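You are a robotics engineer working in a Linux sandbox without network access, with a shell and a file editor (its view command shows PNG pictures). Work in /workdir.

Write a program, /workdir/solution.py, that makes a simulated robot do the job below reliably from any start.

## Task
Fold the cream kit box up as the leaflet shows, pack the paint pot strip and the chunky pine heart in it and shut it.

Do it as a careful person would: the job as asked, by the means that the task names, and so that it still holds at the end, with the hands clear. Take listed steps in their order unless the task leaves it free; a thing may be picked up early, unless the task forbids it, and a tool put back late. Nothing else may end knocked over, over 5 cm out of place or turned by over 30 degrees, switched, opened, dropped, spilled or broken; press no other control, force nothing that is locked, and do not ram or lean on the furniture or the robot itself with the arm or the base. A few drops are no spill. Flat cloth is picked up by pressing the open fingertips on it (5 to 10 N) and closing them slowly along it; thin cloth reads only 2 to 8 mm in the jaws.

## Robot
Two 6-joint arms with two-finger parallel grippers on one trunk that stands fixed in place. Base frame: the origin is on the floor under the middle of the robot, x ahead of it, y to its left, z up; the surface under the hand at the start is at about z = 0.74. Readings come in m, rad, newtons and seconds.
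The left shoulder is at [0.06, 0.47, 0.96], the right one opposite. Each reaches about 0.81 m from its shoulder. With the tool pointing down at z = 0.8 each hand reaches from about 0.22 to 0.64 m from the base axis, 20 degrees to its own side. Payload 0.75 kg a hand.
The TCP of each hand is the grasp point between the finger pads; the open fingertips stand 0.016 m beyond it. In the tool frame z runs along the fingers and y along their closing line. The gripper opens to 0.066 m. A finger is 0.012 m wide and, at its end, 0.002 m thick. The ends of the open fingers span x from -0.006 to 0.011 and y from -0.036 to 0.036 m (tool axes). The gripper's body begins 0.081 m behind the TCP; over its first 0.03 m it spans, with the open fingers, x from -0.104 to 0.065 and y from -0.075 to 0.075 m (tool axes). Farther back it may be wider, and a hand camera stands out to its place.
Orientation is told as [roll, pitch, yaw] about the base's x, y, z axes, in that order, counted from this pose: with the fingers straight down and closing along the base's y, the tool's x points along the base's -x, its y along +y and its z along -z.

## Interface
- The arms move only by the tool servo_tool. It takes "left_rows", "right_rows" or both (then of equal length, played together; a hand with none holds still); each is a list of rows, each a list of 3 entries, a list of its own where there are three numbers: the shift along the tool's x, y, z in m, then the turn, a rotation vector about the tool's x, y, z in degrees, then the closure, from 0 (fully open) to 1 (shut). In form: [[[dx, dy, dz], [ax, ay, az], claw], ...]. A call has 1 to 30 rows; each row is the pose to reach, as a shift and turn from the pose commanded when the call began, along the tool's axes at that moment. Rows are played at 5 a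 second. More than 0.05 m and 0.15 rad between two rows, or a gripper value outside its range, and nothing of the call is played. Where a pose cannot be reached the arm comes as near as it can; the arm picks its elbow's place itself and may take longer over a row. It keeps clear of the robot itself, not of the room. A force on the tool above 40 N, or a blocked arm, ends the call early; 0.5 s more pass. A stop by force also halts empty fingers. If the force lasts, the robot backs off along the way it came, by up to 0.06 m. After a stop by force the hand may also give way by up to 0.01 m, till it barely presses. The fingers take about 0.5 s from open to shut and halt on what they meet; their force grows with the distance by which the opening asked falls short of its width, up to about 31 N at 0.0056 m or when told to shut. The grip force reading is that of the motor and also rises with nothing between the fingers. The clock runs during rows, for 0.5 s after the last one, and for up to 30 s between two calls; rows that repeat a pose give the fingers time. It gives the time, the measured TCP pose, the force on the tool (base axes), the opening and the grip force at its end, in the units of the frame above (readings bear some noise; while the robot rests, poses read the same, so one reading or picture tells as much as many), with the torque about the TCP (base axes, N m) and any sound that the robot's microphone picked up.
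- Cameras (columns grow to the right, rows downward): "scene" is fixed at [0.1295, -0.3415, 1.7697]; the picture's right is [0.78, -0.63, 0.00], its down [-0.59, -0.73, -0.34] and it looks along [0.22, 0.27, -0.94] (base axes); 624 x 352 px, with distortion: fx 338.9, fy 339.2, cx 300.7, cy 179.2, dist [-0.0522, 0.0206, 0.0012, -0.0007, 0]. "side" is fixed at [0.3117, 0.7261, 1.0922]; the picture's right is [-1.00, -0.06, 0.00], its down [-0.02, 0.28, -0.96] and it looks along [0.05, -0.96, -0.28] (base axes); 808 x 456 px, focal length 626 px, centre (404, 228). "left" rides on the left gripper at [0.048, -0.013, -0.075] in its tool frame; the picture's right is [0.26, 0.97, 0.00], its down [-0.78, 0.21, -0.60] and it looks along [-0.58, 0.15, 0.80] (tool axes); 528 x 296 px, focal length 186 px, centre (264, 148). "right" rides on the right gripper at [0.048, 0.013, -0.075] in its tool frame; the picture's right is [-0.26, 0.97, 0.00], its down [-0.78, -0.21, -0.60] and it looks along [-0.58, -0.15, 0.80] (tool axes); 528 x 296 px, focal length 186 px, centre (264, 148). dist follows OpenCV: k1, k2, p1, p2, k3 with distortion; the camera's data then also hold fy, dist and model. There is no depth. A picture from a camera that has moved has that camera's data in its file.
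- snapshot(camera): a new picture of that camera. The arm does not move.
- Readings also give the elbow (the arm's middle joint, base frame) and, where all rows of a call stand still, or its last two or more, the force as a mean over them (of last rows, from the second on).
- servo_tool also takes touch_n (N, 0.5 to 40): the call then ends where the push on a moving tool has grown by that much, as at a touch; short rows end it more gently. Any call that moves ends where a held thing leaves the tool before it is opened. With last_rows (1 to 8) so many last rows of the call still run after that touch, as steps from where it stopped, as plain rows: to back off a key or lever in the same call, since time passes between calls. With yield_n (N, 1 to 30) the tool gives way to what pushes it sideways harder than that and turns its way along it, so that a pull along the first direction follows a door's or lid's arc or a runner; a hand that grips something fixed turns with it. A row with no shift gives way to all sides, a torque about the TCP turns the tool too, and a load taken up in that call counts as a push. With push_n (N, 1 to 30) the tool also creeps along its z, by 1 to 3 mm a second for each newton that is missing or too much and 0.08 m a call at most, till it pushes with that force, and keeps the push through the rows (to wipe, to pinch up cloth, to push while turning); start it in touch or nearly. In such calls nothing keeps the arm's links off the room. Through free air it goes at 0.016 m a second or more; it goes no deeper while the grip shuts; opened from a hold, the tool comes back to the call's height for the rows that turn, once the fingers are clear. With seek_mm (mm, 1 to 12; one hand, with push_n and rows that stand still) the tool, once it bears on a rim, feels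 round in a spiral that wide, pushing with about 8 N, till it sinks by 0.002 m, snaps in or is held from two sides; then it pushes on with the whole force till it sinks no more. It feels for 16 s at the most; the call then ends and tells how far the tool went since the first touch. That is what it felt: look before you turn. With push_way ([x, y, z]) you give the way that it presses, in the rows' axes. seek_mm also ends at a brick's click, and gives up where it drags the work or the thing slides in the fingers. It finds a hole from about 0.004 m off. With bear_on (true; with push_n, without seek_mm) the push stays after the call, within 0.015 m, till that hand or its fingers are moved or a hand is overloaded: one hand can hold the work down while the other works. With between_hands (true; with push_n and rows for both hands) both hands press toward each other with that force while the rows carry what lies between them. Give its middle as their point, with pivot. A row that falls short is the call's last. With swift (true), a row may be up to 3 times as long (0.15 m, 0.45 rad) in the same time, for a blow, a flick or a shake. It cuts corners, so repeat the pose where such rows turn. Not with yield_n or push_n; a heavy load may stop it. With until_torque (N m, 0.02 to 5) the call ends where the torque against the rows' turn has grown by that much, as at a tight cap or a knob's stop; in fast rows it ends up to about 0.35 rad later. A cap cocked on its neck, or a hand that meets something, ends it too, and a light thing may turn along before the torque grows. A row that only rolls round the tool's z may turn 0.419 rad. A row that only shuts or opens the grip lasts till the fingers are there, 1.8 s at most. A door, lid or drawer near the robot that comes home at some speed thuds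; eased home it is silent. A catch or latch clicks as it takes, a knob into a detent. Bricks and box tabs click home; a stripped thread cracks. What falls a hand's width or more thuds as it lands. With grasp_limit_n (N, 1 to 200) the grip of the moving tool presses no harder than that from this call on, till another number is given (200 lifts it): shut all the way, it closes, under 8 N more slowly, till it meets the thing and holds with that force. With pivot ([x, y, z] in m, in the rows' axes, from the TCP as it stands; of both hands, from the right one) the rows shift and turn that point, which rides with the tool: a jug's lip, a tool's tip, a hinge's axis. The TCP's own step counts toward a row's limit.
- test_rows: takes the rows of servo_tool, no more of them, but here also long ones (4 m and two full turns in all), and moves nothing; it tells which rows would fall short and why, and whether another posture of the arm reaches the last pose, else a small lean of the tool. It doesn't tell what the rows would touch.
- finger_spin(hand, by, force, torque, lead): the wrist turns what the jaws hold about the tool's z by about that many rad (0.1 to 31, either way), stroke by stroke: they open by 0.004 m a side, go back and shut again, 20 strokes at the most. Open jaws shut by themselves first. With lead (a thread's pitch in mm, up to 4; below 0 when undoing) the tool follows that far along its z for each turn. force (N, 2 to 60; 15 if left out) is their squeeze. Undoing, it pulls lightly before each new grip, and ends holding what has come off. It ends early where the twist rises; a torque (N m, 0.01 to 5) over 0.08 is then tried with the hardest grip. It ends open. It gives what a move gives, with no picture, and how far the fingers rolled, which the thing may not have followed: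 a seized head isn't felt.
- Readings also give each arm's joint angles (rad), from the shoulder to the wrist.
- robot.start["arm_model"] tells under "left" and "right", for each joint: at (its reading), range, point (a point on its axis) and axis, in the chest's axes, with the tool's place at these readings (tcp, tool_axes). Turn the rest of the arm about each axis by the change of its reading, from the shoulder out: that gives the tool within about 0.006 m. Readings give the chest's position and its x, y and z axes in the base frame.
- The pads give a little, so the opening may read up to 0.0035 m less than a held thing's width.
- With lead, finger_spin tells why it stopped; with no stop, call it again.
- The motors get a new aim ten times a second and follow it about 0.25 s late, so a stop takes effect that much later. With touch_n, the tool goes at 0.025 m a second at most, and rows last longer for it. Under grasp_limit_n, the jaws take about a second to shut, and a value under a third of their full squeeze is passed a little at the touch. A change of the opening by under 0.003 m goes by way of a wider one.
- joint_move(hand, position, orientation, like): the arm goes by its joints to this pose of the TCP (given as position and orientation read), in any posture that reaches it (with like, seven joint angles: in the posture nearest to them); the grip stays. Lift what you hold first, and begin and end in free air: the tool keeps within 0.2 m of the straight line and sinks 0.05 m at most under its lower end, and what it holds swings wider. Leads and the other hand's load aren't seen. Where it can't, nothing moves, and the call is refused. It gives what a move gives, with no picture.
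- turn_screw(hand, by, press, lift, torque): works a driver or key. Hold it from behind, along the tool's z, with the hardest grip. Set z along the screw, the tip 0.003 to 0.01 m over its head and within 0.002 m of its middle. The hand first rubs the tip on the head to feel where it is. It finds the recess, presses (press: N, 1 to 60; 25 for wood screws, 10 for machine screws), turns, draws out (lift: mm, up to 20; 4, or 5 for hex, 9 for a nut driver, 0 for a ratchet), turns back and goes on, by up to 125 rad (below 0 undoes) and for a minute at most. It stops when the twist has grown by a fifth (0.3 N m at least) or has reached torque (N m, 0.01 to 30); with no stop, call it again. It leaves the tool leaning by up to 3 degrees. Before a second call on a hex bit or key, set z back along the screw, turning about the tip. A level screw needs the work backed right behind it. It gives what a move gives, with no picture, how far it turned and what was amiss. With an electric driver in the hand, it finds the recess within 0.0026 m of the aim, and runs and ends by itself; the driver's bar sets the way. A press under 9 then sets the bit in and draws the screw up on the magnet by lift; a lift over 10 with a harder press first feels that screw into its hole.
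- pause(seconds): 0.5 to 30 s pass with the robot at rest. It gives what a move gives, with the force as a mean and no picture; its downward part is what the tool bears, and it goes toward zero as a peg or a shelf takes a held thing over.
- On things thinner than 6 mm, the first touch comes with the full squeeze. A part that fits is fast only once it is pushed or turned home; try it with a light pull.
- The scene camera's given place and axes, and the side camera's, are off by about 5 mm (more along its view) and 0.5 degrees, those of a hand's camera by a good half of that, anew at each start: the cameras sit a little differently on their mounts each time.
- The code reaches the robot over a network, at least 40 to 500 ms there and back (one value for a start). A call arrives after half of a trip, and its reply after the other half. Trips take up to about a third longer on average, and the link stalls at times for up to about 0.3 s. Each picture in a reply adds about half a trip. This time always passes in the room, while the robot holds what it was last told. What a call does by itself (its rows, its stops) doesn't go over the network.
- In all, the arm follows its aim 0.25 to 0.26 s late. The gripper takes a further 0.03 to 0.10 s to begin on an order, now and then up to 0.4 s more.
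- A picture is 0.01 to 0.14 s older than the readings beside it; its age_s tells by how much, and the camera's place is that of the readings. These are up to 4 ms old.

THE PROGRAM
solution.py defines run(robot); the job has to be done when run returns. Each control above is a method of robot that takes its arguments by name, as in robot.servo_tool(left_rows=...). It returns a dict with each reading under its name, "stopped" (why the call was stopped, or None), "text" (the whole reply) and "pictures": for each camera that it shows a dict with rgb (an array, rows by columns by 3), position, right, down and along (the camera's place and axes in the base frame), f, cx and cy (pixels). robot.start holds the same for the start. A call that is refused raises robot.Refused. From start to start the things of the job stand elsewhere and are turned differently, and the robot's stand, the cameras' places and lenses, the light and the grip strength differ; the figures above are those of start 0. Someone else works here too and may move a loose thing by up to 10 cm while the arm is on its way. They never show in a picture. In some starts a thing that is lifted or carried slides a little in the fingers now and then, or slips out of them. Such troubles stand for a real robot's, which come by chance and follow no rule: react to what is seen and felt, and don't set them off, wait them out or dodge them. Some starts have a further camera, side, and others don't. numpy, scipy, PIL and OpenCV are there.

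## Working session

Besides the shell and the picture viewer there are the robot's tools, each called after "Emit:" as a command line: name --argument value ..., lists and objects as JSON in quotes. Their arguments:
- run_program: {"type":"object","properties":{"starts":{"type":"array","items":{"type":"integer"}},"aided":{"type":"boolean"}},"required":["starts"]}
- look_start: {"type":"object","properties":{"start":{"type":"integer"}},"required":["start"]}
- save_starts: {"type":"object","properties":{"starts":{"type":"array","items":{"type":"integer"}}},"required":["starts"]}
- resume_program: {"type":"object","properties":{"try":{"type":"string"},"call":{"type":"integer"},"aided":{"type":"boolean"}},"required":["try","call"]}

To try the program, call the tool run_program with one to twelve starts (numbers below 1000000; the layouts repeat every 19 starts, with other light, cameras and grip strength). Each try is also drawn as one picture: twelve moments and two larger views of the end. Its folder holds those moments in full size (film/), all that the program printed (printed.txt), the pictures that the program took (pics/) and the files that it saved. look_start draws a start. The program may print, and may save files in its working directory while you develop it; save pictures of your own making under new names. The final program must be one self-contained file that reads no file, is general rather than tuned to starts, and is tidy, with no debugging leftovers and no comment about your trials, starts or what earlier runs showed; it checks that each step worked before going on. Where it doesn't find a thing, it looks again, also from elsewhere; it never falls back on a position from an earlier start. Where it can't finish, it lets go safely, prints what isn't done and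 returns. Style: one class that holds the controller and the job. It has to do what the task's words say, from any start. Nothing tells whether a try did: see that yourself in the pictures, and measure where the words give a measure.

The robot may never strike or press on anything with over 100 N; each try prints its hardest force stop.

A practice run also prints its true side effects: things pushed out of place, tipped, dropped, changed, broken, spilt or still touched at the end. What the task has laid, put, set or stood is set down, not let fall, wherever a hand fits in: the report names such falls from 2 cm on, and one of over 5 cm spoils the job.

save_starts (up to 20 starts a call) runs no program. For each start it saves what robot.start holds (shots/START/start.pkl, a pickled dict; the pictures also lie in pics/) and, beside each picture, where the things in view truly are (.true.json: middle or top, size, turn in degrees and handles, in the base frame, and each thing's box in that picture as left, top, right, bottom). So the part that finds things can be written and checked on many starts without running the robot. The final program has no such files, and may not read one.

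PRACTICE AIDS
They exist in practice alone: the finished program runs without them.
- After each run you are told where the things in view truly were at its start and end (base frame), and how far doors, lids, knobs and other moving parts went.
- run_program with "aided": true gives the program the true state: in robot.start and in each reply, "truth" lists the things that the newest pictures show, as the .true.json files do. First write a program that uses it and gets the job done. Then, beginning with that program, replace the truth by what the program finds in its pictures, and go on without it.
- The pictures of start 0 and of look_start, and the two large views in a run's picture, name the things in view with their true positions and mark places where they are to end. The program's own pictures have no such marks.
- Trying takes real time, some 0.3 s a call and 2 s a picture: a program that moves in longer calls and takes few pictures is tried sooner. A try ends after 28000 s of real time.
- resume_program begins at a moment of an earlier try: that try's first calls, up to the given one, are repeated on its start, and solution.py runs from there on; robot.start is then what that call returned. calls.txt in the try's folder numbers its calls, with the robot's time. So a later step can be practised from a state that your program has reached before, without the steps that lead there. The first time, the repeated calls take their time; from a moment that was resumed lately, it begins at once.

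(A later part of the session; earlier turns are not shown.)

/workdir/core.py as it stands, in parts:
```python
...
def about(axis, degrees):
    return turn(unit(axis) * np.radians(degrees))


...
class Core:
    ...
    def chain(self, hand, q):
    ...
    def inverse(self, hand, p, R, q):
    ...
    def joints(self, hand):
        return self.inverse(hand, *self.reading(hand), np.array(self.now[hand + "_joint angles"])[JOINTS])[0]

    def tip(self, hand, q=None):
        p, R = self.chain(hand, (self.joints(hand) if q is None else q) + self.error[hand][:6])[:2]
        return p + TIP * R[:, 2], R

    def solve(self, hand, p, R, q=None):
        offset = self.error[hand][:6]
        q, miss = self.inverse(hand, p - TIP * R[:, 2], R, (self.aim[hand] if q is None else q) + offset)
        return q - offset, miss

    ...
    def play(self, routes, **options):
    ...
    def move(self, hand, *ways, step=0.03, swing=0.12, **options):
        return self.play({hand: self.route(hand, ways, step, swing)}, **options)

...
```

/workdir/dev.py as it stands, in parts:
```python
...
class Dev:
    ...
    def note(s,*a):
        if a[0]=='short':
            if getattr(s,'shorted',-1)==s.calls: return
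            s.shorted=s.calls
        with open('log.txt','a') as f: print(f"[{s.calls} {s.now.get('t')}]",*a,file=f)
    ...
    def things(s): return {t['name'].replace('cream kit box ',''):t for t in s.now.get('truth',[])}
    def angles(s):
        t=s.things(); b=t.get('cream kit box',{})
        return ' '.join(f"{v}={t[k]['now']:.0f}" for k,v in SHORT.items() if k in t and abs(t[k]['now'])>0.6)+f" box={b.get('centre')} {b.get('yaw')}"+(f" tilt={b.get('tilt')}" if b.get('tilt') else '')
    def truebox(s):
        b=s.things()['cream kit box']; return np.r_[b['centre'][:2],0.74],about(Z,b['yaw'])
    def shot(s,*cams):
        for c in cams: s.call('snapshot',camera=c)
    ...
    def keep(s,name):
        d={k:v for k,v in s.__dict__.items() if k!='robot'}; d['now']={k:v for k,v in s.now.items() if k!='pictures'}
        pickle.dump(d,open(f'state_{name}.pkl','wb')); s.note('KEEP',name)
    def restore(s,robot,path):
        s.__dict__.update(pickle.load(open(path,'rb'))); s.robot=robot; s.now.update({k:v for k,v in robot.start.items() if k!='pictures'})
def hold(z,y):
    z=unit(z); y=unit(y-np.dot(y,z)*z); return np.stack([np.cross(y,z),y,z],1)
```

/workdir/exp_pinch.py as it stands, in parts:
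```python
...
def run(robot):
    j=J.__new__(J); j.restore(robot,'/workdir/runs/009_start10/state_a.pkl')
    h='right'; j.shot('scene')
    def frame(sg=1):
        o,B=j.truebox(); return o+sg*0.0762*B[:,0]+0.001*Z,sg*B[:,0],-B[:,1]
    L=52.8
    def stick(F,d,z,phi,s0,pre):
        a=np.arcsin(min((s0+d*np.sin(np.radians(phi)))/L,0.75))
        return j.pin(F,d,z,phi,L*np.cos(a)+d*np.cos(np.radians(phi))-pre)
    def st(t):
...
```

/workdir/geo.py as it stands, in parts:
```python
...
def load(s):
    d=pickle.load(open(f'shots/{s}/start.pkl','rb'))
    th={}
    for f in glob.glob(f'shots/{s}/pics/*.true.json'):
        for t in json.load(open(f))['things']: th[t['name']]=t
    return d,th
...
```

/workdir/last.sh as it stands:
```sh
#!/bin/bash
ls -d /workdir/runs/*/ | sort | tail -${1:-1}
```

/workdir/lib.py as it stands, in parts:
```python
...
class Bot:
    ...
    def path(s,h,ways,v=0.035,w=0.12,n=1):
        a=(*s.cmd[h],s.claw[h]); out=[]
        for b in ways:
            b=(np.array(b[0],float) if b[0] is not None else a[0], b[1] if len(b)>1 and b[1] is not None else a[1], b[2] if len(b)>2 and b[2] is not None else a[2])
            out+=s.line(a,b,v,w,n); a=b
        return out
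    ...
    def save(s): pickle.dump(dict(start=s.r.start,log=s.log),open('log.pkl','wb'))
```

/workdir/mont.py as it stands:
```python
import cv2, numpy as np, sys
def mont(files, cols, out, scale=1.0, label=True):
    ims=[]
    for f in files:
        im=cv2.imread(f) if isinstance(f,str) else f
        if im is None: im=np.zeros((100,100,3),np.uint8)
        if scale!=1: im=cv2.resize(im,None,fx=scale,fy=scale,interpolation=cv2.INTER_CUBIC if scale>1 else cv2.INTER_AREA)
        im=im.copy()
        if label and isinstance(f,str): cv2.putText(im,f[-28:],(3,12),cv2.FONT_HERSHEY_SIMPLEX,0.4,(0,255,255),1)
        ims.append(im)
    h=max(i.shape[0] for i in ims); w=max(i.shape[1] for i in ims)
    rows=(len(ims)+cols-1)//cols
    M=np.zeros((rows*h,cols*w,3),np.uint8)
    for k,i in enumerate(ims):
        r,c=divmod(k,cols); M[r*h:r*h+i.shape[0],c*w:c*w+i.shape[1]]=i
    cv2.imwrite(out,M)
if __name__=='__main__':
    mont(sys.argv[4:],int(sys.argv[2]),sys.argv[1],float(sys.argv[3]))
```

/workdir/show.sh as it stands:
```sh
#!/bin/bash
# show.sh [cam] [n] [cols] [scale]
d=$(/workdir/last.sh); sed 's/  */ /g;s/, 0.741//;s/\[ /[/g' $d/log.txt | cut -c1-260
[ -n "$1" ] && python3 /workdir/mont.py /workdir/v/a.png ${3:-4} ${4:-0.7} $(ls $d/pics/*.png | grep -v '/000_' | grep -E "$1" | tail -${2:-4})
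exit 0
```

View /workdir/v/a.png

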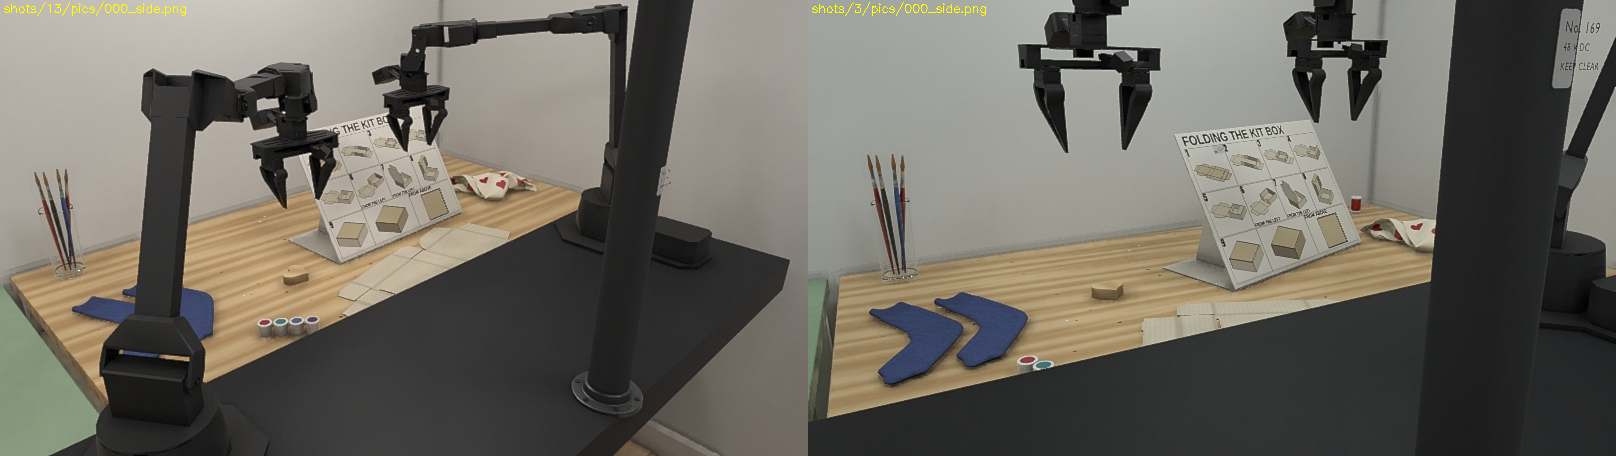

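```bash
cd /workdir
sed -e "s#009_start10/state_a#013_start10/state_b#" exp_pinch.py > solution.py
```

```text
(no output)
```

Emit:
resume_program --try "runs/013_start10" --call 38 --aided true

```text
start 10: the program ran to its end; ended at 71 s after 8 calls; force stops 0; side effects: none; picture: runs/016_start10/film.png
truly, at the start (base frame, m): cream kit box middle [0.382, -0.011, 0.741], turned -172.0 degrees; paint pot strip middle [0.355, 0.302, 0.752], turned -99.0 degrees; cream kit box inside top [0.382, -0.012, 0.742], turned -172.0 degrees; chunky pine heart middle [0.459, 0.251, 0.75], turned 147.0 degrees; cream kit box right side middle [0.28, -0.025, 0.741], turned to -0.0 degrees (shut 90.0, open 0.0); cream kit box back wall middle [0.396, -0.117, 0.741], turned to -0.0 degrees (shut 90.0, open 0.0); cream kit box right back ear middle [0.295, -0.13, 0.741], turned to 0.0 degrees (shut 90.0, open 0.0); cream kit box front wall middle [0.367, 0.095, 0.741], turned to -0.0 degrees (shut 90.0, open 0.0); cream kit box inner wall middle [0.359, 0.152, 0.741], turned to -0.0 degrees (shut 90.0, open 0.0); cream kit box right front ear middle [0.266, 0.081, 0.741], turned to -0.0 degrees (shut 90.0, open 0.0); cream kit box left side middle [0.484, 0.003, 0.741], turned to -0.0 degrees (shut 90.0, open 0.0); cream kit box wall top middle [0.363, 0.124, 0.741], turned to -0.0 degrees (shut 90.0, open 0.0); cream kit box left back ear middle [0.498, -0.102, 0.741], turned to 0.0 degrees (shut 90.0, open 0.0); cream kit box left front ear middle [0.469, 0.109, 0.741], turned to -0.0 degrees (shut 90.0, open 0.0); cream kit box lid middle [0.41, -0.218, 0.741], turned to 0.0 degrees (shut 90.0, open 0.0); blue sock middle [0.549, 0.345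, 0.744], its own corners (two of the hem, then the upper outer ends) [[0.408, 0.382, 0.745], [0.541, 0.279, 0.745], [0.701, 0.352, 0.746], [0.674, 0.402, 0.747]], the middle of its top edge [0.521, 0.35, 0.741], 100% lying open
truly, at the end (base frame, m): cream kit box middle [0.39, -0.121, 0.741], turned -175.0 degrees; paint pot strip middle [0.355, 0.302, 0.752], turned -99.0 degrees; cream kit box inside top [0.39, -0.122, 0.742], turned -175.0 degrees; chunky pine heart middle [0.459, 0.251, 0.75], turned 147.0 degrees; cream kit box right side middle [0.288, -0.13, 0.741], turned to 0.1 degrees (shut 90.0, open 0.0); cream kit box right back ear middle [0.297, -0.236, 0.742], turned to 0.5 degrees (shut 90.0, open 0.0); cream kit box right front ear middle [0.278, -0.024, 0.742], turned to 0.5 degrees (shut 90.0, open 0.0); cream kit box back wall middle [0.399, -0.227, 0.741], turned to 0.0 degrees (shut 90.0, open 0.0); cream kit box front wall middle [0.38, -0.014, 0.741], turned to 0.1 degrees (shut 90.0, open 0.0); cream kit box wall top middle [0.377, 0.015, 0.741], turned to -0.0 degrees (shut 90.0, open 0.0); cream kit box inner wall middle [0.375, 0.043, 0.741], turned to -0.0 degrees (shut 90.0, open 0.0); cream kit box left side middle [0.492, -0.112, 0.741], turned to 0.2 degrees (shut 90.0, open 0.0); cream kit box right lid wing middle [0.317, -0.341, 0.741], turned to 0.2 degrees (shut 90.0, open 0.0); cream kit box lid middle [0.409, -0.33, 0.741], turned to -0.0 degrees (shut 90.0, open 0.0); cream kit box left back ear middle [0.501, -0.218, 0.741], turned to 0.2 degrees (shut 90.0, open 0.0); cream kit box left front ear middle [0.482, -0.005, 0.741], turned to 0.2 degrees (shut 90.0, open 0.0)
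truly, parts that move: cream kit box right side turns from 90 (shut) to 0 (open) degrees: -0 at the start, -0 to 1.3 on the way, 0.1 at the end; cream kit box back wall turns from 90 (shut) to 0 (open) degrees: -0 at the start, -0 to 0.1 on the way, 0 at the end; cream kit box right back ear turns from 90 (shut) to 0 (open) degrees: 0 at the start, 0 to 0.5 on the way, 0.5 at the end; cream kit box front wall turns from 90 (shut) to 0 (open) degrees: -0 at the start, -0 to 0.3 on the way, 0.1 at the end; cream kit box inner wall turns from 90 (shut) to 0 (open) degrees: -0 at the start, -0 to -0 on the way, -0 at the end; cream kit box right front ear turns from 90 (shut) to 0 (open) degrees: -0 at the start, -0 to 0.5 on the way, 0.5 at the end; cream kit box left side turns from 90 (shut) to 0 (open) degrees: -0 at the start, -0 to 0.2 on the way, 0.2 at the end; cream kit box wall top turns from 90 (shut) to 0 (open) degrees: -0 at the start, -0 to -0 on the way, -0 at the end
```

```bash
cd /workdir && ./show.sh 'right|scene' 4 2 1
```

```text
[41 62.0] down in [70.1 0.6 4.2] out [1.349e+02 9.000e-01 1.000e-01] op 64.9 1.5 F [3. 5. 23.] Rs=1 box=[0.382, -0.121] -174.0
[42 63.4] shut in [79.3 -2.9 2.2] out [132.6 -1.2 0.4] op 53.4 0.1 F [8. 5. 15.] box=[0.389, -0.12] -175.0
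[44 65.8] 25 in [79.3 -3.2 2.7] out [126.8 -2.2 24.7] op 52.3 0.1 F [6. 5. 15.] box=[0.391, -0.119] -175.0
[45 68.1] 50 in [78.5 -2.9 3.4] out [108.8 -2.1 39.6] op 47.2 0.2 F [5. 3. 13.] box=[0.39, -0.119] -175.0
[46 70.9] free in [72.2 -0.2 9.6] out [138.1 0.7 10. ] op 65.9 0.1 F [-3. -4. -3.] box=[0.39, -0.121] -175.0
```

```bash
cd /workdir && python3 - <<'E'
from PIL import Image
import glob
f=sorted(glob.glob('runs/016_start10/pics/*right.png'))[-1]; print(f)
im=Image.open(f); im.crop((114,68,414,228)).resize((1200,640),Image.BICUBIC).save('v/a.png')
E
```

```text
runs/016_start10/pics/055_right.png
```

View /workdir/v/a.png

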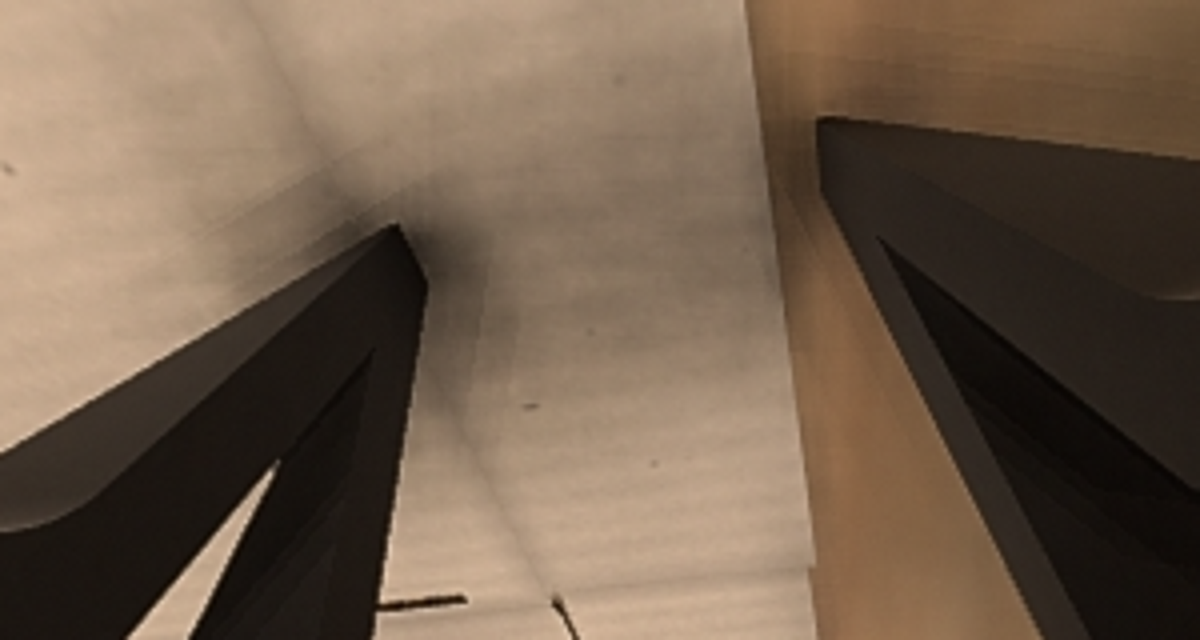

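```bash
cd /workdir && cat > fold.py <<'E'
from dev import *
np.set_printoptions(suppress=True,linewidth=200)
HINGE={'right side':((76.2,0),(1,0),52.8),'left side':((-76.2,0),(-1,0),52.8),'right lid wing':((72,225),(1,0),45),'left lid wing':((-72,225),(-1,0),45),'lid flap':((0,286.2),(0,1),43.8),'inner wall':((0,-138.9),(0,-1),52.1)}
sind=lambda a:np.sin(np.radians(a)); cosd=lambda a:np.cos(np.radians(a))
class J(Dev,Core):
    def frame(s,h,name,along=0):
        o,B=s.truebox(); at,u,L=HINGE[name]; u=B@np.r_[u,0]; w=np.cross(Z,u)
        o=o+B@np.r_[at,0]/1000+0.002*Z+along/1000*w
        best=None
        for sg in(1,-1):
            R=hold(-Z,sg*u); q,miss=s.solve(h,o+0.02*u,R,np.r_[s.aim[h][:3],0,0.8,0.0]); c=abs(q[5])+100*miss
            if best is None or c<best[0]: best=c,sg
        return dict(h=h,o=o,u=u,w=w,sg=best[1],L=L,name=name)
    def pin(s,F,d,z,phi,g,claw=None):
        u=F['u']; y=cosd(phi)*u+sind(phi)*Z
        return F['o']+(-d*u+z*Z+g/2*y)/1000,hold(sind(phi)*u-cosd(phi)*Z,F['sg']*y),np.clip(1-g/66,0,1) if claw is None else claw
    def tips(s,F):
        h=F['h']; p,R=s.tip(h); g=s.now[h+'_opening']; y=R[:,1]*F['sg']; M=np.array([F['u'],F['w'],Z])
        return 1000*M@(p-y*g/2-F['o']),1000*M@(p+y*g/2-F['o']),np.degrees(np.arcsin(y[2])),g*1000
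    def st(s,F,t):
        h=F['h']; a,b,phi,g=s.tips({**s.frame(h,F['name']),'sg':F['sg']}); M=np.array([F['u'],F['w'],Z])
        s.note(t,'in',a.round(1),'out',b[::2].round(1),f"phi {phi:.1f} g {g:.1f}",s.now[h+'_grip_force'],'F',np.round(M@s.now[h+'_wrist_force']),s.angles())
    def stick(s,F,d,phi,s0):
        a=np.arcsin(min((s0+d*sind(phi))/F['L'],0.75)); return F['L']*np.cos(a)+d*cosd(phi)
E
cat > solution.py <<'E'
import sys; sys.path.insert(0,'/workdir')
from fold import *
def run(robot):
    j=J.__new__(J); j.restore(robot,'/workdir/runs/013_start10/state_b.pkl')
    h='right'; j.shot('scene')
    for name,mode in(('right side',0),('left side',1),('right lid wing',0),('left lid wing',1)):
        j.note('---',name)
        F=j.frame(h,name); L=F['L']; d=(66-L)-4; t=-1.3
        j.move(h,j.pin(F,d,90,t,66),j.pin(F,d,10,t,66),grasp_limit_n=200)
        j.move(h,j.pin(F,d,-4,t,66),step=0.004)
        for k in range(3):
            e=j.tips(F)[2]+1.3
            if abs(e)<0.2: break
            t-=e; j.move(h,j.pin(F,d,-4,t,66))
        j.st(F,'down')
        j.move(h,j.pin(F,d,-4,t,L+d-5,1),step=1,grasp_limit_n=9) if 0 else j.play({h:[(j.solve(h,*j.pin(F,d,-4,t,L+d-5)[:2])[0],1)]},grasp_limit_n=9)
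        j.st(F,'shut'); g0=j.tips(F)[3]; d=max(g0+4-L,2); a=j.tips(F)[0]; F['o']=F['o']+(a[0]+d)*F['u']/1000
        G=lambda p,s0=1:j.stick(F,d,p,s0)-j.stick(F,d,0,s0)+g0
        if mode: j.move(h,*[j.pin(F,d,-5,p,G(p)-1.5) for p in range(5,46,5)],grasp_limit_n=200)
        else: j.move(h,*[j.pin(F,d,-5,p,G(p),1) for p in range(5,46,5)])
        j.st(F,45); g=j.tips(F)[3]
        j.move(h,j.pin(F,d,-2,35,g+1),j.pin(F,d,3,25,g+3),j.pin(F,d,6,10,g+5),grasp_limit_n=200); j.move(h,j.pin(F,d,10,0,66)); j.st(F,'free')
        for k in range(2):
            th=j.things()[name]['now']
            if th<3 or th>70: break
            F=j.frame(h,name); d=min(63-L*cosd(th),30); s0=L*sind(th)
            j.move(h,j.pin(F,d,8,0,66)); j.move(h,j.pin(F,d,-4,0,66),step=0.004); j.st(F,'down')
            j.move(h,*[j.pin(F,d,-5,p,j.stick(F,d,p,s0)-6) for p in range(0,41,5)]); j.st(F,'40')
            if j.things()[name]['now']>65:
              for g in(35,20,6):
                j.move(h,j.pin(F,d,-5,40,g),step=0.004); j.st(F,g)
            g=j.tips(F)[3]
            j.move(h,j.pin(F,d,6,40,g),step=0.005); j.move(h,j.pin(F,d,8,40,max(g,30)),j.pin(F,d,8,20,62),j.pin(F,d,10,0,66),step=0.005); j.st(F,'free')
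        j.move(h,j.pin(F,d,90,0,66))
    j.shot('scene'); j.keep('b')
E
```

```text
(no output)
```

Emit:
resume_program --try "runs/013_start10" --call 38 --aided true

```text
start 10: the program ran to its end; ended at 164 s after 56 calls; force stops 0; side effects: none; picture: runs/017_start10/film.png
truly, at the start (base frame, m): cream kit box middle [0.382, -0.011, 0.741], turned -172.0 degrees; paint pot strip middle [0.355, 0.302, 0.752], turned -99.0 degrees; cream kit box inside top [0.382, -0.012, 0.742], turned -172.0 degrees; chunky pine heart middle [0.459, 0.251, 0.75], turned 147.0 degrees; cream kit box right side middle [0.28, -0.025, 0.741], turned to -0.0 degrees (shut 90.0, open 0.0); cream kit box back wall middle [0.396, -0.117, 0.741], turned to -0.0 degrees (shut 90.0, open 0.0); cream kit box right back ear middle [0.295, -0.13, 0.741], turned to 0.0 degrees (shut 90.0, open 0.0); cream kit box front wall middle [0.367, 0.095, 0.741], turned to -0.0 degrees (shut 90.0, open 0.0); cream kit box inner wall middle [0.359, 0.152, 0.741], turned to -0.0 degrees (shut 90.0, open 0.0); cream kit box right front ear middle [0.266, 0.081, 0.741], turned to -0.0 degrees (shut 90.0, open 0.0); cream kit box left side middle [0.484, 0.003, 0.741], turned to -0.0 degrees (shut 90.0, open 0.0); cream kit box wall top middle [0.363, 0.124, 0.741], turned to -0.0 degrees (shut 90.0, open 0.0); cream kit box left back ear middle [0.498, -0.102, 0.741], turned to 0.0 degrees (shut 90.0, open 0.0); cream kit box left front ear middle [0.469, 0.109, 0.741], turned to -0.0 degrees (shut 90.0, open 0.0); cream kit box lid middle [0.41, -0.218, 0.741], turned to 0.0 degrees (shut 90.0, open 0.0); blue sock middle [0.549, 0.345, 0.744], its own corners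 (two of the hem, then the upper outer ends) [[0.408, 0.382, 0.745], [0.541, 0.279, 0.745], [0.701, 0.352, 0.746], [0.674, 0.402, 0.747]], the middle of its top edge [0.521, 0.35, 0.741], 100% lying open
truly, at the end (base frame, m): cream kit box middle [0.42, -0.106, 0.741], turned -175.0 degrees; paint pot strip middle [0.355, 0.302, 0.752], turned -99.0 degrees; cream kit box inside top [0.42, -0.107, 0.743], turned -175.0 degrees; chunky pine heart middle [0.459, 0.251, 0.75], turned 147.0 degrees; cream kit box left lid wing middle [0.532, -0.309, 0.741], turned to 0.2 degrees (shut 90.0, open 0.0); cream kit box lid middle [0.439, -0.314, 0.741], turned to 0.0 degrees (shut 90.0, open 0.0); cream kit box left back ear middle [0.531, -0.202, 0.742], turned to 0.2 degrees (shut 90.0, open 0.0); cream kit box lid flap middle [0.448, -0.412, 0.741], turned to 0.4 degrees (shut 90.0, open 0.0); cream kit box back wall middle [0.43, -0.212, 0.741], turned to -0.0 degrees (shut 90.0, open 0.0); cream kit box right lid wing middle [0.359, -0.325, 0.76], turned to 66.1 degrees (shut 90.0, open 0.0); cream kit box right back ear middle [0.343, -0.22, 0.765], turned to 0.4 degrees (shut 90.0, open 0.0); cream kit box left side middle [0.522, -0.096, 0.742], turned to 0.8 degrees (shut 90.0, open 0.0); tea towel middle [0.557, -0.6, 0.761], its own corners [[0.67, -0.511, 0.754], [0.667, -0.597, 0.75], [0.461, -0.693, 0.741], [0.588, -0.559, 0.786]], 21% lying open; kit box leaflet middle [0.683, -0.065, 0.873], turned -97.0 degrees; cream kit box right side middle [0.333, -0.114, 0.765], turned to 64.9 degrees (shut 90.0, open 0.0); cream kit box left front ear middle [0.512, 0.01, 0.742], turned to 0.3 degrees (shut 90.0, open 0.0)
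truly, parts that move: cream kit box right side turns from 90 (shut) to 0 (open) degrees: -0 at the start, -0 to 122.1 on the way, 64.9 at the end; cream kit box back wall turns from 90 (shut) to 0 (open) degrees: -0 at the start, -0.4 to 0.3 on the way, -0 at the end; cream kit box right back ear turns from 90 (shut) to 0 (open) degrees: 0 at the start, 0 to 0.5 on the way, 0.4 at the end; cream kit box front wall turns from 90 (shut) to 0 (open) degrees: -0 at the start, -0 to 1 on the way, 0 at the end; cream kit box inner wall turns from 90 (shut) to 0 (open) degrees: -0 at the start, -0.1 to -0 on the way, -0.1 at the end; cream kit box right front ear turns from 90 (shut) to 0 (open) degrees: -0 at the start, -0 to 0.5 on the way, 0.3 at the end; cream kit box left side turns from 90 (shut) to 0 (open) degrees: -0 at the start, -0 to 0.9 on the way, 0.8 at the end; cream kit box wall top turns from 90 (shut) to 0 (open) degrees: -0 at the start, -0.1 to -0 on the way, -0.1 at the end
```

```bash
cd /workdir && ./show.sh 'right|scene' 4 2 1
```

```text
[39 58.7] --- right side
[41 62.4] down in [-6.5 0.6 -0.2] out [57.2 -1.8] phi -1.4 g 63.8 0.1 F [5. 6. 20.] Rs=1 box=[0.383, -0.121] -174.0
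[42 63.4] shut in [-6.1 1.2 0.1] out [49. -1.3] phi -1.4 g 55.1 5.7 F [6. 5. 15.] Rs=1 box=[0.384, -0.119] -174.0
[43 66.1] 45 in [-1. 0.5 1.6] out [25.8 28.3] phi 44.9 g 37.8 0.1 F [3. 3. 4.] Rs=12 box=[0.384, -0.119] -174.0
[45 70.1] free in [5.9 3.8 8.1] out [71.9 8.8] phi 0.6 g 66.0 0.0 F [-3. -3. -3.] Rs=10 Rw=1 box=[0.394, -0.117] -175.0
[47 72.4] down in [-11.7 -1.5 0. ] out [53.5 -0.2] phi -0.2 g 65.2 0.0 F [5. 6. 15.] Rs=10 Rw=1 box=[0.394, -0.117] -175.0
[48 75.8] 40 in [-3.5 -2.4 1. ] out [38. 36.3] phi 40.4 g 54.4 0.1 F [7. 5. 12.] Rs=23 Rw=1 box=[0.399, -0.115] -175.0
[50 79.9] free in [-1.7 1.4 6.5] out [62. 6.8] phi 0.3 g 63.7 0.1 F [-3. -3. -3.] Rs=23 Rw=1 box=[0.4, -0.115] -175.0
[52 83.0] down in [-14. -1.2 0. ] out [51.5 -0.6] phi -0.5 g 65.6 0.1 F [4. 4. 12.] Rs=23 Rw=1 box=[0.402, -0.114] -175.0
[53 85.6] 40 in [-9.8 -1.8 1. ] out [27.1 32. ] phi 40.0 g 48.2 0.0 F [6. 4. 11.] Rs=70 Rw=1 box=[0.402, -0.113] -175.0
[54 87.3] 35 in [-1. -1.1 5.9] out [28.1 30.6] phi 40.4 g 38.2 9.7 F [9. 6. 22.] Rs=68 Rw=1 box=[0.41, -0.111] -176.0
[55 88.6] 20 in [-4.2 -2. 19.2] out [14.2 34.6] phi 40.0 g 24.0 12.2 F [11. 9. 33.] Rs=85 fw=1 Rw=1 box=[0.412, -0.111] -176.0
[56 90.3] 6 in [-5.7 2.7 1.1] out [-2.3 4. ] phi 40.3 g 4.5 0.0 F [8. 5. 11.] Rs=122 Rw=1 box=[0.405, -0.112] -176.0
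[58 95.0] free in [-0.2 3. 7.4] out [64.8 7.9] phi 0.4 g 65.0 0.1 F [-2. -3. -3.] Rs=66 Ls=1 Rw=1 box=[0.412, -0.114] -176.0
[59 96.4] --- left side
[61 100.7] down in [-9.7 -3. -1. ] out [55.5 -2.5] phi -1.4 g 65.2 1.4 F [-8. -7. 11.] Rs=66 box=[0.412, -0.114] -176.0
[62 102.2] shut in [1.7 -2.7 -0.7] out [54.5 -1.5] phi -0.9 g 52.9 1.3 F [4. 3. -2.] Rs=66 Ls=1 box=[0.406, -0.114] -175.0
[63 105.2] 45 in [12.1 -0.6 1. ] out [47.5 36.8] phi 45.3 g 50.4 0.1 F [0. 1. 1.] Rs=65 box=[0.397, -0.113] -176.0
[65 109.3] free in [12.5 -3.1 8.9] out [78.2 8.9] phi 0.0 g 65.7 0.0 F [-7. -4. 2.] Rs=65 box=[0.396, -0.114] -176.0
[66 110.7] --- right lid wing
[68 115.9] down in [-14.4 3.4 -1. ] out [50.1 -2.3] phi -1.2 g 64.5 0.1 F [10. 4. 28.] Rs=65 Rw=1 box=[0.397, -0.114] -176.0
[69 117.3] shut in [-14.8 3.9 -1. ] out [37.4 -2.2] phi -1.3 g 52.2 8.2 F [12. 4. 24.] Rs=65 Rw=1 box=[0.397, -0.113] -176.0
[70 120.0] 45 in [-12.9 3.4 0.8] out [16.9 30.7] phi 45.1 g 42.3 0.0 F [5. 2. 13.] Rs=65 Rw=22 box=[0.398, -0.113] -176.0
[72 123.9] free in [-6.6 1.7 10. ] out [59.3 10. ] phi 0.0 g 66.0 0.1 F [-3. -2. -3.] Rs=65 Rw=22 box=[0.4, -0.111] -175.0
[74 126.2] down in [-20.1 0.5 -1. ] out [44.4 -1.1] phi -0.1 g 64.5 0.1 F [11. 3. 26.] Rs=65 Rw=22 box=[0.401, -0.111] -175.0
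[75 128.9] 40 in [-6.6 -0.2 0.2] out [25.5 28.1] phi 41.0 g 42.6 0.0 F [11. 4. 20.] Rs=65 Rw=61 box=[0.405, -0.109] -174.0
[77 132.5] free in [-4.5 0.3 10. ] out [61.4 10.4] phi 0.3 g 65.9 0.1 F [-4. -0. -3.] Rs=65 Rw=30 box=[0.412, -0.109] -174.0
[79 135.0] down in [-24.7 0.4 -1. ] out [39.9 -1.2] phi -0.1 g 64.6 0.0 F [10. 3. 22.] Rs=65 Rw=30 box=[0.412, -0.109] -174.0
[80 138.2] 40 in [-24.1 0.2 0.3] out [6.7 26.3] phi 40.1 g 40.3 0.0 F [7. 2. 16.] Rs=65 Rw=94 box=[0.412, -0.109] -174.0
[81 139.7] 35 in [-14.2 0.9 0.4] out [11. 21.9] phi 40.6 g 33.1 0.0 F [9. 2. 16.] Rs=65 Rw=90 box=[0.415, -0.107] -173.0
[82 141.4] 20 in [-10.4 0.6 0.5] out [3.8 12.8] phi 40.8 g 18.8 0.0 F [10. 1. 14.] Rs=65 Rw=107 box=[0.418, -0.106] -173.0
[83 142.7] 6 in [-9. 0.1 0.2] out [-5.4 3.2] phi 41.0 g 4.7 0.1 F [11. 1. 16.] Rs=65 Rw=123 box=[0.419, -0.106] -173.0
[85 147.4] free in [-3.6 0.6 9.3] out [61.5 9.7] phi 0.3 g 65.1 0.0 F [-3. -1. -2.] Rs=65 Ls=1 Rw=66 Lw=1 box=[0.427, -0.106] -173.0
[86 148.8] --- left lid wing
[88 153.1] down in [-19.5 -2.5 -0.4] out [44.7 -1.6] phi -1.1 g 64.2 0.0 F [-5. -2. 11.] Rs=65 Ls=1 Rw=66 box=[0.427, -0.106] -172.0
[89 154.2] shut in [-8.6 -2.7 -1.1] out [44.3 -1.5] phi -0.4 g 52.9 0.8 F [7. -0. 2.] Rs=65 Ls=1 Rw=66 box=[0.424, -0.105] -173.0
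[90 158.2] 45 in [3.2 -0.6 0.1] out [34.7 32.9] phi 46.1 g 45.5 0.1 F [-1. -0. 12.] Rs=65 Ls=1 Rw=66 box=[0.42, -0.104] -174.0
[92 162.4] free in [3.2 1.2 8.7] out [69.4 9. ] phi 0.3 g 66.3 0.1 F [-4. -2. 0.] Rs=65 Ls=1 Rw=66 box=[0.42, -0.106] -175.0
[94 163.8] KEEP b
```

```bash
cd /workdir
cat > solution.py <<'E'
import sys; sys.path.insert(0,'/workdir')
from fold import *
def run(robot):
    j=J.__new__(J); j.restore(robot,'/workdir/runs/013_start10/state_b.pkl'); rec=[]
    def log(h):
        q=j.joints(h); rec.append((h,j.inverse(h,*j.sent[h],j.aim[h])[0],q,np.array(j.now[h+'_wrist_force']),np.array(j.now[h+'_moment']),j.chain(h,q),j.sag(h,q)))
    for h,p,R in(('right',[0.33,-0.55,0.74],about(Z,30)@DOWN),('left',[0.3,0.13,0.74],about(X,-35)@about(Z,-30)@DOWN),('left',[0.55,0.17,0.74],about(Z,-60)@DOWN)):
        p=np.array(p); j.move(h,(p+0.12*Z,R,1),(p+0.01*Z,)); log(h)
        for d in((0,0,-3),(0,0,-6),(0,0,-9),(8,0,-9),(-8,0,-9),(0,8,-9),(0,-8,-9),(0,0,-9),(0,0,-5),(0,0,-2),(0,0,10)):
            j.move(h,(p+np.array(d)/1000,),step=0.004); log(h)
        j.move(h,(p+0.12*Z,)); log(h)
    pickle.dump(rec,open('rec.pkl','wb'))
E
```

```text
(no output)
```

Emit:
resume_program --try "runs/013_start10" --call 38

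```text
start 10: the program ran to its end; ended at 120 s after 39 calls; force stops 6, the hardest at 46 N; side effects: none; picture: runs/018_start10/film.png
truly, at the start (base frame, m): cream kit box middle [0.382, -0.011, 0.741], turned -172.0 degrees; paint pot strip middle [0.355, 0.302, 0.752], turned -99.0 degrees; cream kit box inside top [0.382, -0.012, 0.742], turned -172.0 degrees; chunky pine heart middle [0.459, 0.251, 0.75], turned 147.0 degrees; cream kit box right side middle [0.28, -0.025, 0.741], turned to -0.0 degrees (shut 90.0, open 0.0); cream kit box back wall middle [0.396, -0.117, 0.741], turned to -0.0 degrees (shut 90.0, open 0.0); cream kit box right back ear middle [0.295, -0.13, 0.741], turned to 0.0 degrees (shut 90.0, open 0.0); cream kit box front wall middle [0.367, 0.095, 0.741], turned to -0.0 degrees (shut 90.0, open 0.0); cream kit box inner wall middle [0.359, 0.152, 0.741], turned to -0.0 degrees (shut 90.0, open 0.0); cream kit box right front ear middle [0.266, 0.081, 0.741], turned to -0.0 degrees (shut 90.0, open 0.0); cream kit box left side middle [0.484, 0.003, 0.741], turned to -0.0 degrees (shut 90.0, open 0.0); cream kit box wall top middle [0.363, 0.124, 0.741], turned to -0.0 degrees (shut 90.0, open 0.0); cream kit box left back ear middle [0.498, -0.102, 0.741], turned to 0.0 degrees (shut 90.0, open 0.0); cream kit box left front ear middle [0.469, 0.109, 0.741], turned to -0.0 degrees (shut 90.0, open 0.0); cream kit box lid middle [0.41, -0.218, 0.741], turned to 0.0 degrees (shut 90.0, open 0.0); blue sock middle [0.549, 0.345, 0.744], its own corners (two of the hem, then the upper outer ends) [[0.408, 0.382, 0.745], [0.541, 0.279, 0.745], [0.701, 0.352, 0.746], [0.674, 0.402, 0.747]], the middle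 of its top edge [0.521, 0.35, 0.741], 100% lying open
truly, at the end (base frame, m): cream kit box middle [0.382, -0.121, 0.741], turned -174.0 degrees; paint pot strip middle [0.355, 0.302, 0.752], turned -99.0 degrees; cream kit box inside top [0.383, -0.123, 0.742], turned -174.0 degrees; chunky pine heart middle [0.459, 0.251, 0.75], turned 147.0 degrees; cream kit box lid flap middle [0.416, -0.427, 0.741], turned to 0.0 degrees (shut 90.0, open 0.0); blue sock middle [0.549, 0.345, 0.744], its own corners (two of the hem, then the upper outer ends) [[0.408, 0.382, 0.745], [0.541, 0.279, 0.745], [0.701, 0.352, 0.746], [0.674, 0.402, 0.747]], the middle of its top edge [0.521, 0.35, 0.741], 100% lying open; cream kit box left front ear middle [0.473, -0.004, 0.741], turned to 0.2 degrees (shut 90.0, open 0.0); cream kit box right lid wing middle [0.313, -0.343, 0.741], turned to 0.2 degrees (shut 90.0, open 0.0); cream kit box inner wall middle [0.365, 0.042, 0.742], turned to -0.0 degrees (shut 90.0, open 0.0); tea towel middle [0.557, -0.6, 0.761], its own corners [[0.67, -0.511, 0.754], [0.667, -0.597, 0.75], [0.461, -0.693, 0.741], [0.588, -0.559, 0.786]], 21% lying open; cream kit box lid middle [0.405, -0.33, 0.741], turned to -0.0 degrees (shut 90.0, open 0.0); cream kit box wall top middle [0.368, 0.014, 0.742], turned to -0.0 degrees (shut 90.0, open 0.0); kit box leaflet middle [0.683, -0.065, 0.873], turned -97.0 degrees; blue sock middle [0.549, 0.44, 0.744], its own corners (two of the hem, then the upper outer ends) [[0.408, 0.477, 0.745], [0.541, 0.374, 0.745], [0.701, 0.447, 0.746], [0.674, 0.497, 0.747]], the middle of its top edge [0.521, 0.445, 0.741], 100% lying open; cream kit box front wall middle [0.371, -0.015, 0.741], turned to 0.3 degrees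 (shut 90.0, open 0.0); cream kit box left lid wing middle [0.498, -0.323, 0.741], turned to 0.1 degrees (shut 90.0, open 0.0)
truly, parts that move: cream kit box right side turns from 90 (shut) to 0 (open) degrees: -0 at the start, -0 to 0.9 on the way, 0.9 at the end; cream kit box back wall turns from 90 (shut) to 0 (open) degrees: -0 at the start, -0 to -0 on the way, 0 at the end; cream kit box right back ear turns from 90 (shut) to 0 (open) degrees: 0 at the start, 0 to 0.5 on the way, 0.5 at the end; cream kit box front wall turns from 90 (shut) to 0 (open) degrees: -0 at the start, -0 to 0.3 on the way, 0.3 at the end; cream kit box inner wall turns from 90 (shut) to 0 (open) degrees: -0 at the start, -0 to -0 on the way, -0 at the end; cream kit box right front ear turns from 90 (shut) to 0 (open) degrees: -0 at the start, -0 to 0.5 on the way, 0.5 at the end; cream kit box left side turns from 90 (shut) to 0 (open) degrees: -0 at the start, -0 to 0.2 on the way, 0.2 at the end; cream kit box wall top turns from 90 (shut) to 0 (open) degrees: -0 at the start, -0 to -0 on the way, -0 at the end
```

```bash
cd /workdir && cat $(./last.sh)/log.txt; python3 - <<'E'
import pickle,numpy as np,glob
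np.set_printoptions(suppress=True,linewidth=200,precision=2)
rec=pickle.load(open(sorted(glob.glob('runs/*/rec.pkl'))[-1],'rb'))
T=[];D=[];G=[]
for h,qc,q,F,M,(p,R,pts,ax),sag in rec:
    J=np.hstack([np.cross(ax,p-pts),ax]); t=J@np.r_[F,M]; T.append(t); D.append(np.degrees(q-qc)); G.append(np.degrees(sag))
    print(h[0],np.round((p+0.016*R[:,2])*1000,1),F,M,'tau',t,'dq',D[-1])
T,D,G=map(np.array,(T,D,G))
for k in range(6):
    A=np.c_[T[:,k],G[:,k],np.ones(len(T))]; x=np.linalg.lstsq(A,D[:,k],rcond=None)[0]; print(k,x,np.std(A@x-D[:,k]))
E
```

```text
[42 66.9] REPLY stopped in row 1 (right hand) the force on the tool passed its limit at 46 N (the readings are from after the stop); the commanded pose is now the measured one
[42 66.9] stopped stopped in row 1 (right hand): the force on the tool passed its limit at 46 N (the readings are from after the stop); the commanded pose is now the measured one
[43 69.0] REPLY stopped in row 4 (right hand) the force on the tool passed its limit at 46 N (the readings are from after the stop); the commanded pose is now the measured one
[43 69.0] stopped stopped in row 4 (right hand): the force on the tool passed its limit at 46 N (the readings are from after the stop); the commanded pose is now the measured one
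[54 85.5] REPLY stopped in row 1 (left hand) the force on the tool passed its limit at 44 N (the readings are from after the stop); the commanded pose is now the measured one
[54 85.5] stopped stopped in row 1 (left hand): the force on the tool passed its limit at 44 N (the readings are from after the stop); the commanded pose is now the measured one
[55 87.7] REPLY stopped in row 4 (left hand) the force on the tool passed its limit at 43 N (the readings are from after the stop); the commanded pose is now the measured one
[55 87.7] stopped stopped in row 4 (left hand): the force on the tool passed its limit at 43 N (the readings are from after the stop); the commanded pose is now the measured one
[59 93.7] REPLY stopped in row 4 (left hand) the force on the tool passed its limit at 44 N (the readings are from after the stop); the commanded pose is now the measured one
[59 93.7] stopped stopped in row 4 (left hand): the force on the tool passed its limit at 44 N (the readings are from after the stop); the commanded pose is now the measured one
[60 95.3] REPLY stopped in row 4 (left hand) the force on the tool passed its limit at 42 N (the readings are from after the stop); the commanded pose is now the measured one
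[60 95.3] stopped stopped in row 4 (left hand): the force on the tool passed its limit at 42 N (the readings are from after the stop); the commanded pose is now the measured one
r [ 320.1 -550.4  750.1] [ 0.6 -0.7  1.6] [ 0.01  0.11 -0.01] tau [-0.14 -0.48 -0.47 -0.05 -0.03  0.01] dq [-0.    0.07 -0.42 -0.09  0.8  -0.15]
r [ 319.9 -550.9  740.5] [-7.   0.7 25.6] [0.07 0.16 0.  ] tau [-0.38 -5.41  0.27 -0.12  1.74 -0.  ] dq [-0.06 -0.69 -0.18 -0.19  1.19  0.02]
r [ 320.1 -550.9  740.3] [-10.3   2.6  36.5] [ 0.02  0.26 -0.01] tau [-0.17 -7.54  0.76 -0.07  2.63  0.01] dq [-0.13 -1.28 -0.04 -0.03  1.65 -0.2 ]
r [ 319.7 -549.5  740.7] [-0.7  0.   1. ] [ 0.07  0.11 -0.02] tau [-0.08 -0.01  0.32  0.01  0.27  0.02] dq [0. 0. 0. 0. 0. 0.]
r [ 322.5 -550.8  740.5] [-0.8  1.   3.1] [ 0.02 -0.07  0.01] tau [ 0.21 -0.7   0.05  0.08  0.18 -0.01] dq [0. 0. 0. 0. 0. 0.]
r [ 322.5 -550.9  740.4] [ 2.5  0.9 21. ] [-0.03  0.27 -0.08] tau [ 0.36 -5.96 -3.38  0.16 -0.08  0.08] dq [ 0.5  -1.72 -0.71  0.04  0.6   0.53]
r [ 322.6 -550.9  740.5] [-9.9 -4.6 19.4] [-0.07 -0.09 -0.01] tau [-2.02 -3.79  1.31 -0.7   1.69  0.01] dq [-1.79 -1.88  0.69 -0.24  0.78 -0.77]
r [ 322.9 -551.   740.3] [-12.7   9.4  26.2] [ 0.09 -0.04  0.04] tau [ 1.49 -4.21  3.75  0.53  3.24 -0.05] dq [ 1.47 -1.87  0.89  0.37  1.46  0.25]
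r [ 322.7 -550.8  740.4] [-1.3 -0.9 12.7] [0.03 0.13 0.03] tau [-0.31 -3.17 -0.98 -0.15  0.43 -0.03] dq [-0.38 -1.15  0.13  0.25  1.04 -0.89]
r [ 322.5 -549.1  742.7] [ 1.3 -0.4 -3.7] [-0.03 -0.1   0.  ] tau [-0.    0.64 -0.28 -0.   -0.41  0.  ] dq [ 0.11 -0.05  0.04 -0.16  0.57  0.24]
r [ 322.2 -549.2  746. ] [ 2.5 -1.2 -2.5] [-0.05 -0.11  0.01] tau [-0.11  0.02 -1.08 -0.06 -0.69 -0.01] dq [ 0.08 -0.14  0.08 -0.17  0.62  0.27]
r [ 323.6 -549.2  756.7] [ 2.1  0.2 -3. ] [-0.03 -0.12  0.03] tau [ 0.25  0.34 -0.61  0.06 -0.54 -0.03] dq [ 0.1   0.03  0.22 -0.05 -0.18 -0.05]
r [ 322.7 -549.4  866.6] [-0.2 -0.7 -2.1] [-0.07 -0.02  0.02] tau [-0.18  0.54  0.45 -0.18 -0.05 -0.02] dq [-0.04 -0.19  1.12 -0.04 -0.24 -0.07]
l [293.3 130.6 750.7] [-1.8  2.   1.4] [-0.07  0.05 -0.07] tau [ 0.2  -0.04  0.87 -0.2   0.3  -0.03] dq [-0.12  0.16  0.34 -1.44  0.09  1.12]
l [295.  129.3 745. ] [-12.5  20.1  29.3] [ 0.41  0.25 -0.15] tau [-0.45 -6.54  4.55 -1.02  2.14  0.04] dq [-0.52 -0.79  0.62 -1.46  0.62  1.23]
l [294.4 127.4 747.6] [-1.   1.1  0.6] [-0.06  0.04  0.02] tau [ 0.05  0.05  0.51 -0.06  0.14  0.04] dq [0. 0. 0. 0. 0. 0.]
l [295.4 127.6 746.4] [-0.8  2.8  6. ] [ 0.12  0.06 -0.02] tau [-0.37 -1.76  0.01 -0.01  0.32  0.03] dq [0. 0. 0. 0. 0. 0.]
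l [300.2 128.3 746.2] [-12.5  15.9  24.2] [ 0.28  0.23 -0.03] tau [ 0.34 -5.25  4.18 -0.92  2.18  0.13] dq [-0.02 -2.03  1.45 -1.32  0.58  1.59]
l [297.  129.  747.1] [ 4.5 -1.8 -0.5] [-0.13 -0.01 -0.05] tau [-1.01 -0.82 -1.98  0.41 -0.24 -0.05] dq [-1.02 -0.5  -0.31 -1.14 -0.32  1.6 ]
l [296.5 133.9 747.1] [-0.6  1.1  0.5] [ 0.03 -0.05  0.04] tau [-0.11  0.02  0.39 -0.07 -0.07 -0.  ] dq [ 0.29 -0.85  0.75 -0.79 -0.48  1.16]
l [298.5 132.9 746.9] [-1.8  1.8  2.9] [ 0.15  0.01 -0.03] tau [ 0.19 -0.52  0.64 -0.19  0.2  -0.01] dq [0. 0. 0. 0. 0. 0.]
l [301.  130.5 747.2] [-0.4  1.1  3.3] [0.03 0.04 0.03] tau [-0.16 -1.05 -0.15  0.07  0.25  0.05] dq [0. 0. 0. 0. 0. 0.]
l [301.7 130.4 747.5] [-2.7 11.5 19.3] [ 0.28  0.1  -0.09] tau [-1.8  -5.49  0.57 -0.14  0.81 -0.  ] dq [-1.15 -1.41 -0.09 -0.85 -0.09  0.96]
l [299.7 130.6 747.5] [ 0.8  1.2 -0.8] [-0.06  0.03 -0.05] tau [-0.5   0.33  0.2  -0.03 -0.25 -0.02] dq [-0.85  0.51 -0.23 -1.14 -0.03  1.37]
l [296.8 127.4 757.7] [ 1.3 -1.  -4.3] [-0.13  0.07 -0.02] tau [-0.17  1.36  0.14  0.02 -0.35  0.03] dq [-0.25  0.96 -0.45 -0.23  0.17  0.15]
l [294.3 132.4 865.4] [ 0.3 -0.4 -3.1] [ 0.01 -0.07  0.1 ] tau [-0.1   1.12  0.66 -0.14 -0.25  0.03] dq [-0.15  0.63  0.49 -0.06 -0.08  0.44]
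l [550.1 186.  755.5] [ 0.  -1.3  1.6] [0.01 0.11 0.  ] tau [ 0.64 -0.93 -0.54  0.25 -0.02 -0.  ] dq [ 0.06 -0.22 -0.06 -0.02  0.09  0.13]
l [548.9 186.6 741. ] [-3.3  0.2  1.1] [0.1  0.08 0.  ] tau [ 0.84  0.09  0.69  0.25  0.71 -0.  ] dq [ 0.07  0.03 -0.13 -0.02  0.49  0.18]
l [549.  186.5 739.4] [-2.1  1.1  1.3] [ 0.08  0.11 -0.02] tau [ 0.08 -0.12  0.48  0.    0.62 -0.02] dq [ 0.05 -0.19  0.14  0.03  0.45  0.15]
l [549.2 186.4 739.3] [-10.2   6.6   7.2] [ 0.11 -0.03  0.  ] tau [-0.33 -1.56  1.67 -0.21  2.52  0.  ] dq [ 0.05 -0.42  0.19  0.04  0.8   0.26]
l [556.9 184.5 739.2] [-8.5  5.1  5. ] [0.03 0.   0.04] tau [-0.14 -0.82  1.47 -0.04  2.03  0.04] dq [ 0.21 -0.53  1.04  0.08 -0.11  0.26]
l [545.6 186.4 739. ] [ 9.3 -5.1  0.1] [0.03 0.15 0.  ] tau [-0.17 -2.09 -3.13 -0.05 -1.97 -0.01] dq [-0.48  1.55 -0.95  0.05  0.54 -0.2 ]
l [546.4 186.5 739.3] [-6.9  3.7  3.6] [-0.03 -0.01  0.05] tau [ 0.11 -0.45  1.36  0.1   1.56  0.05] dq [ 0.81 -0.3   0.47  0.17  0.2   0.36]
l [553.4 183.6 739.1] [-7.8  5.3  1.7] [-0.09 -0.05  0.  ] tau [-0.38  0.87  2.17 -0.05  1.8   0.  ] dq [-0.81 -0.1   0.18 -0.15  0.66 -0.41]
l [550.3 183.5 739.3] [ 9.  -5.7 -0.7] [0.03 0.06 0.01] tau [ 0.2  -1.72 -2.91  0.04 -2.06  0.01] dq [ 0.25  1.28 -0.42 -0.    0.38  0.27]
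l [547.2 185.6 739.3] [ 4.9 -3.7 -2.4] [-0.02 -0.08 -0.02] tau [ 0.43  0.03 -1.25  0.1  -1.32 -0.02] dq [ 0.22  1.16  0.65  0.05 -0.52  0.12]
l [546.3 186.  739.8] [ 4.8 -3.8 -3.1] [-0.05 -0.1   0.01] tau [ 0.47  0.4  -1.08  0.15 -1.35  0.01] dq [ 0.24  1.47  0.53  0.02 -0.41  0.2 ]
l [546.7 186.  753.3] [ 6.2 -3.2 -2.9] [-0.03 -0.14 -0.02] tau [-0.19  0.17 -1.38 -0.13 -1.55 -0.01] dq [ 0.2   1.33  0.57  0.08 -0.34  0.04]
l [547.9 186.  865.9] [ 0.9 -0.4 -3.2] [-0.1  -0.04  0.01] tau [-0.07  1.65  0.64  0.06 -0.31  0.01] dq [0.17 1.4  0.77 0.05 0.03 0.06]
0 [ 0.76  0.   -0.01] 0.2789487216609449
1 [ 0.24  1.18 -0.74] 0.6113528518036471
2 [ 0.2   1.27 -0.19] 0.3652675585317144
3 [ 0.59 30.82 -0.06] 0.34273122278554785
4 [ 0.25 12.26  0.35] 0.37675887650446904
5 [     1.19 -12274.94      0.04] 0.44878254174440757
```

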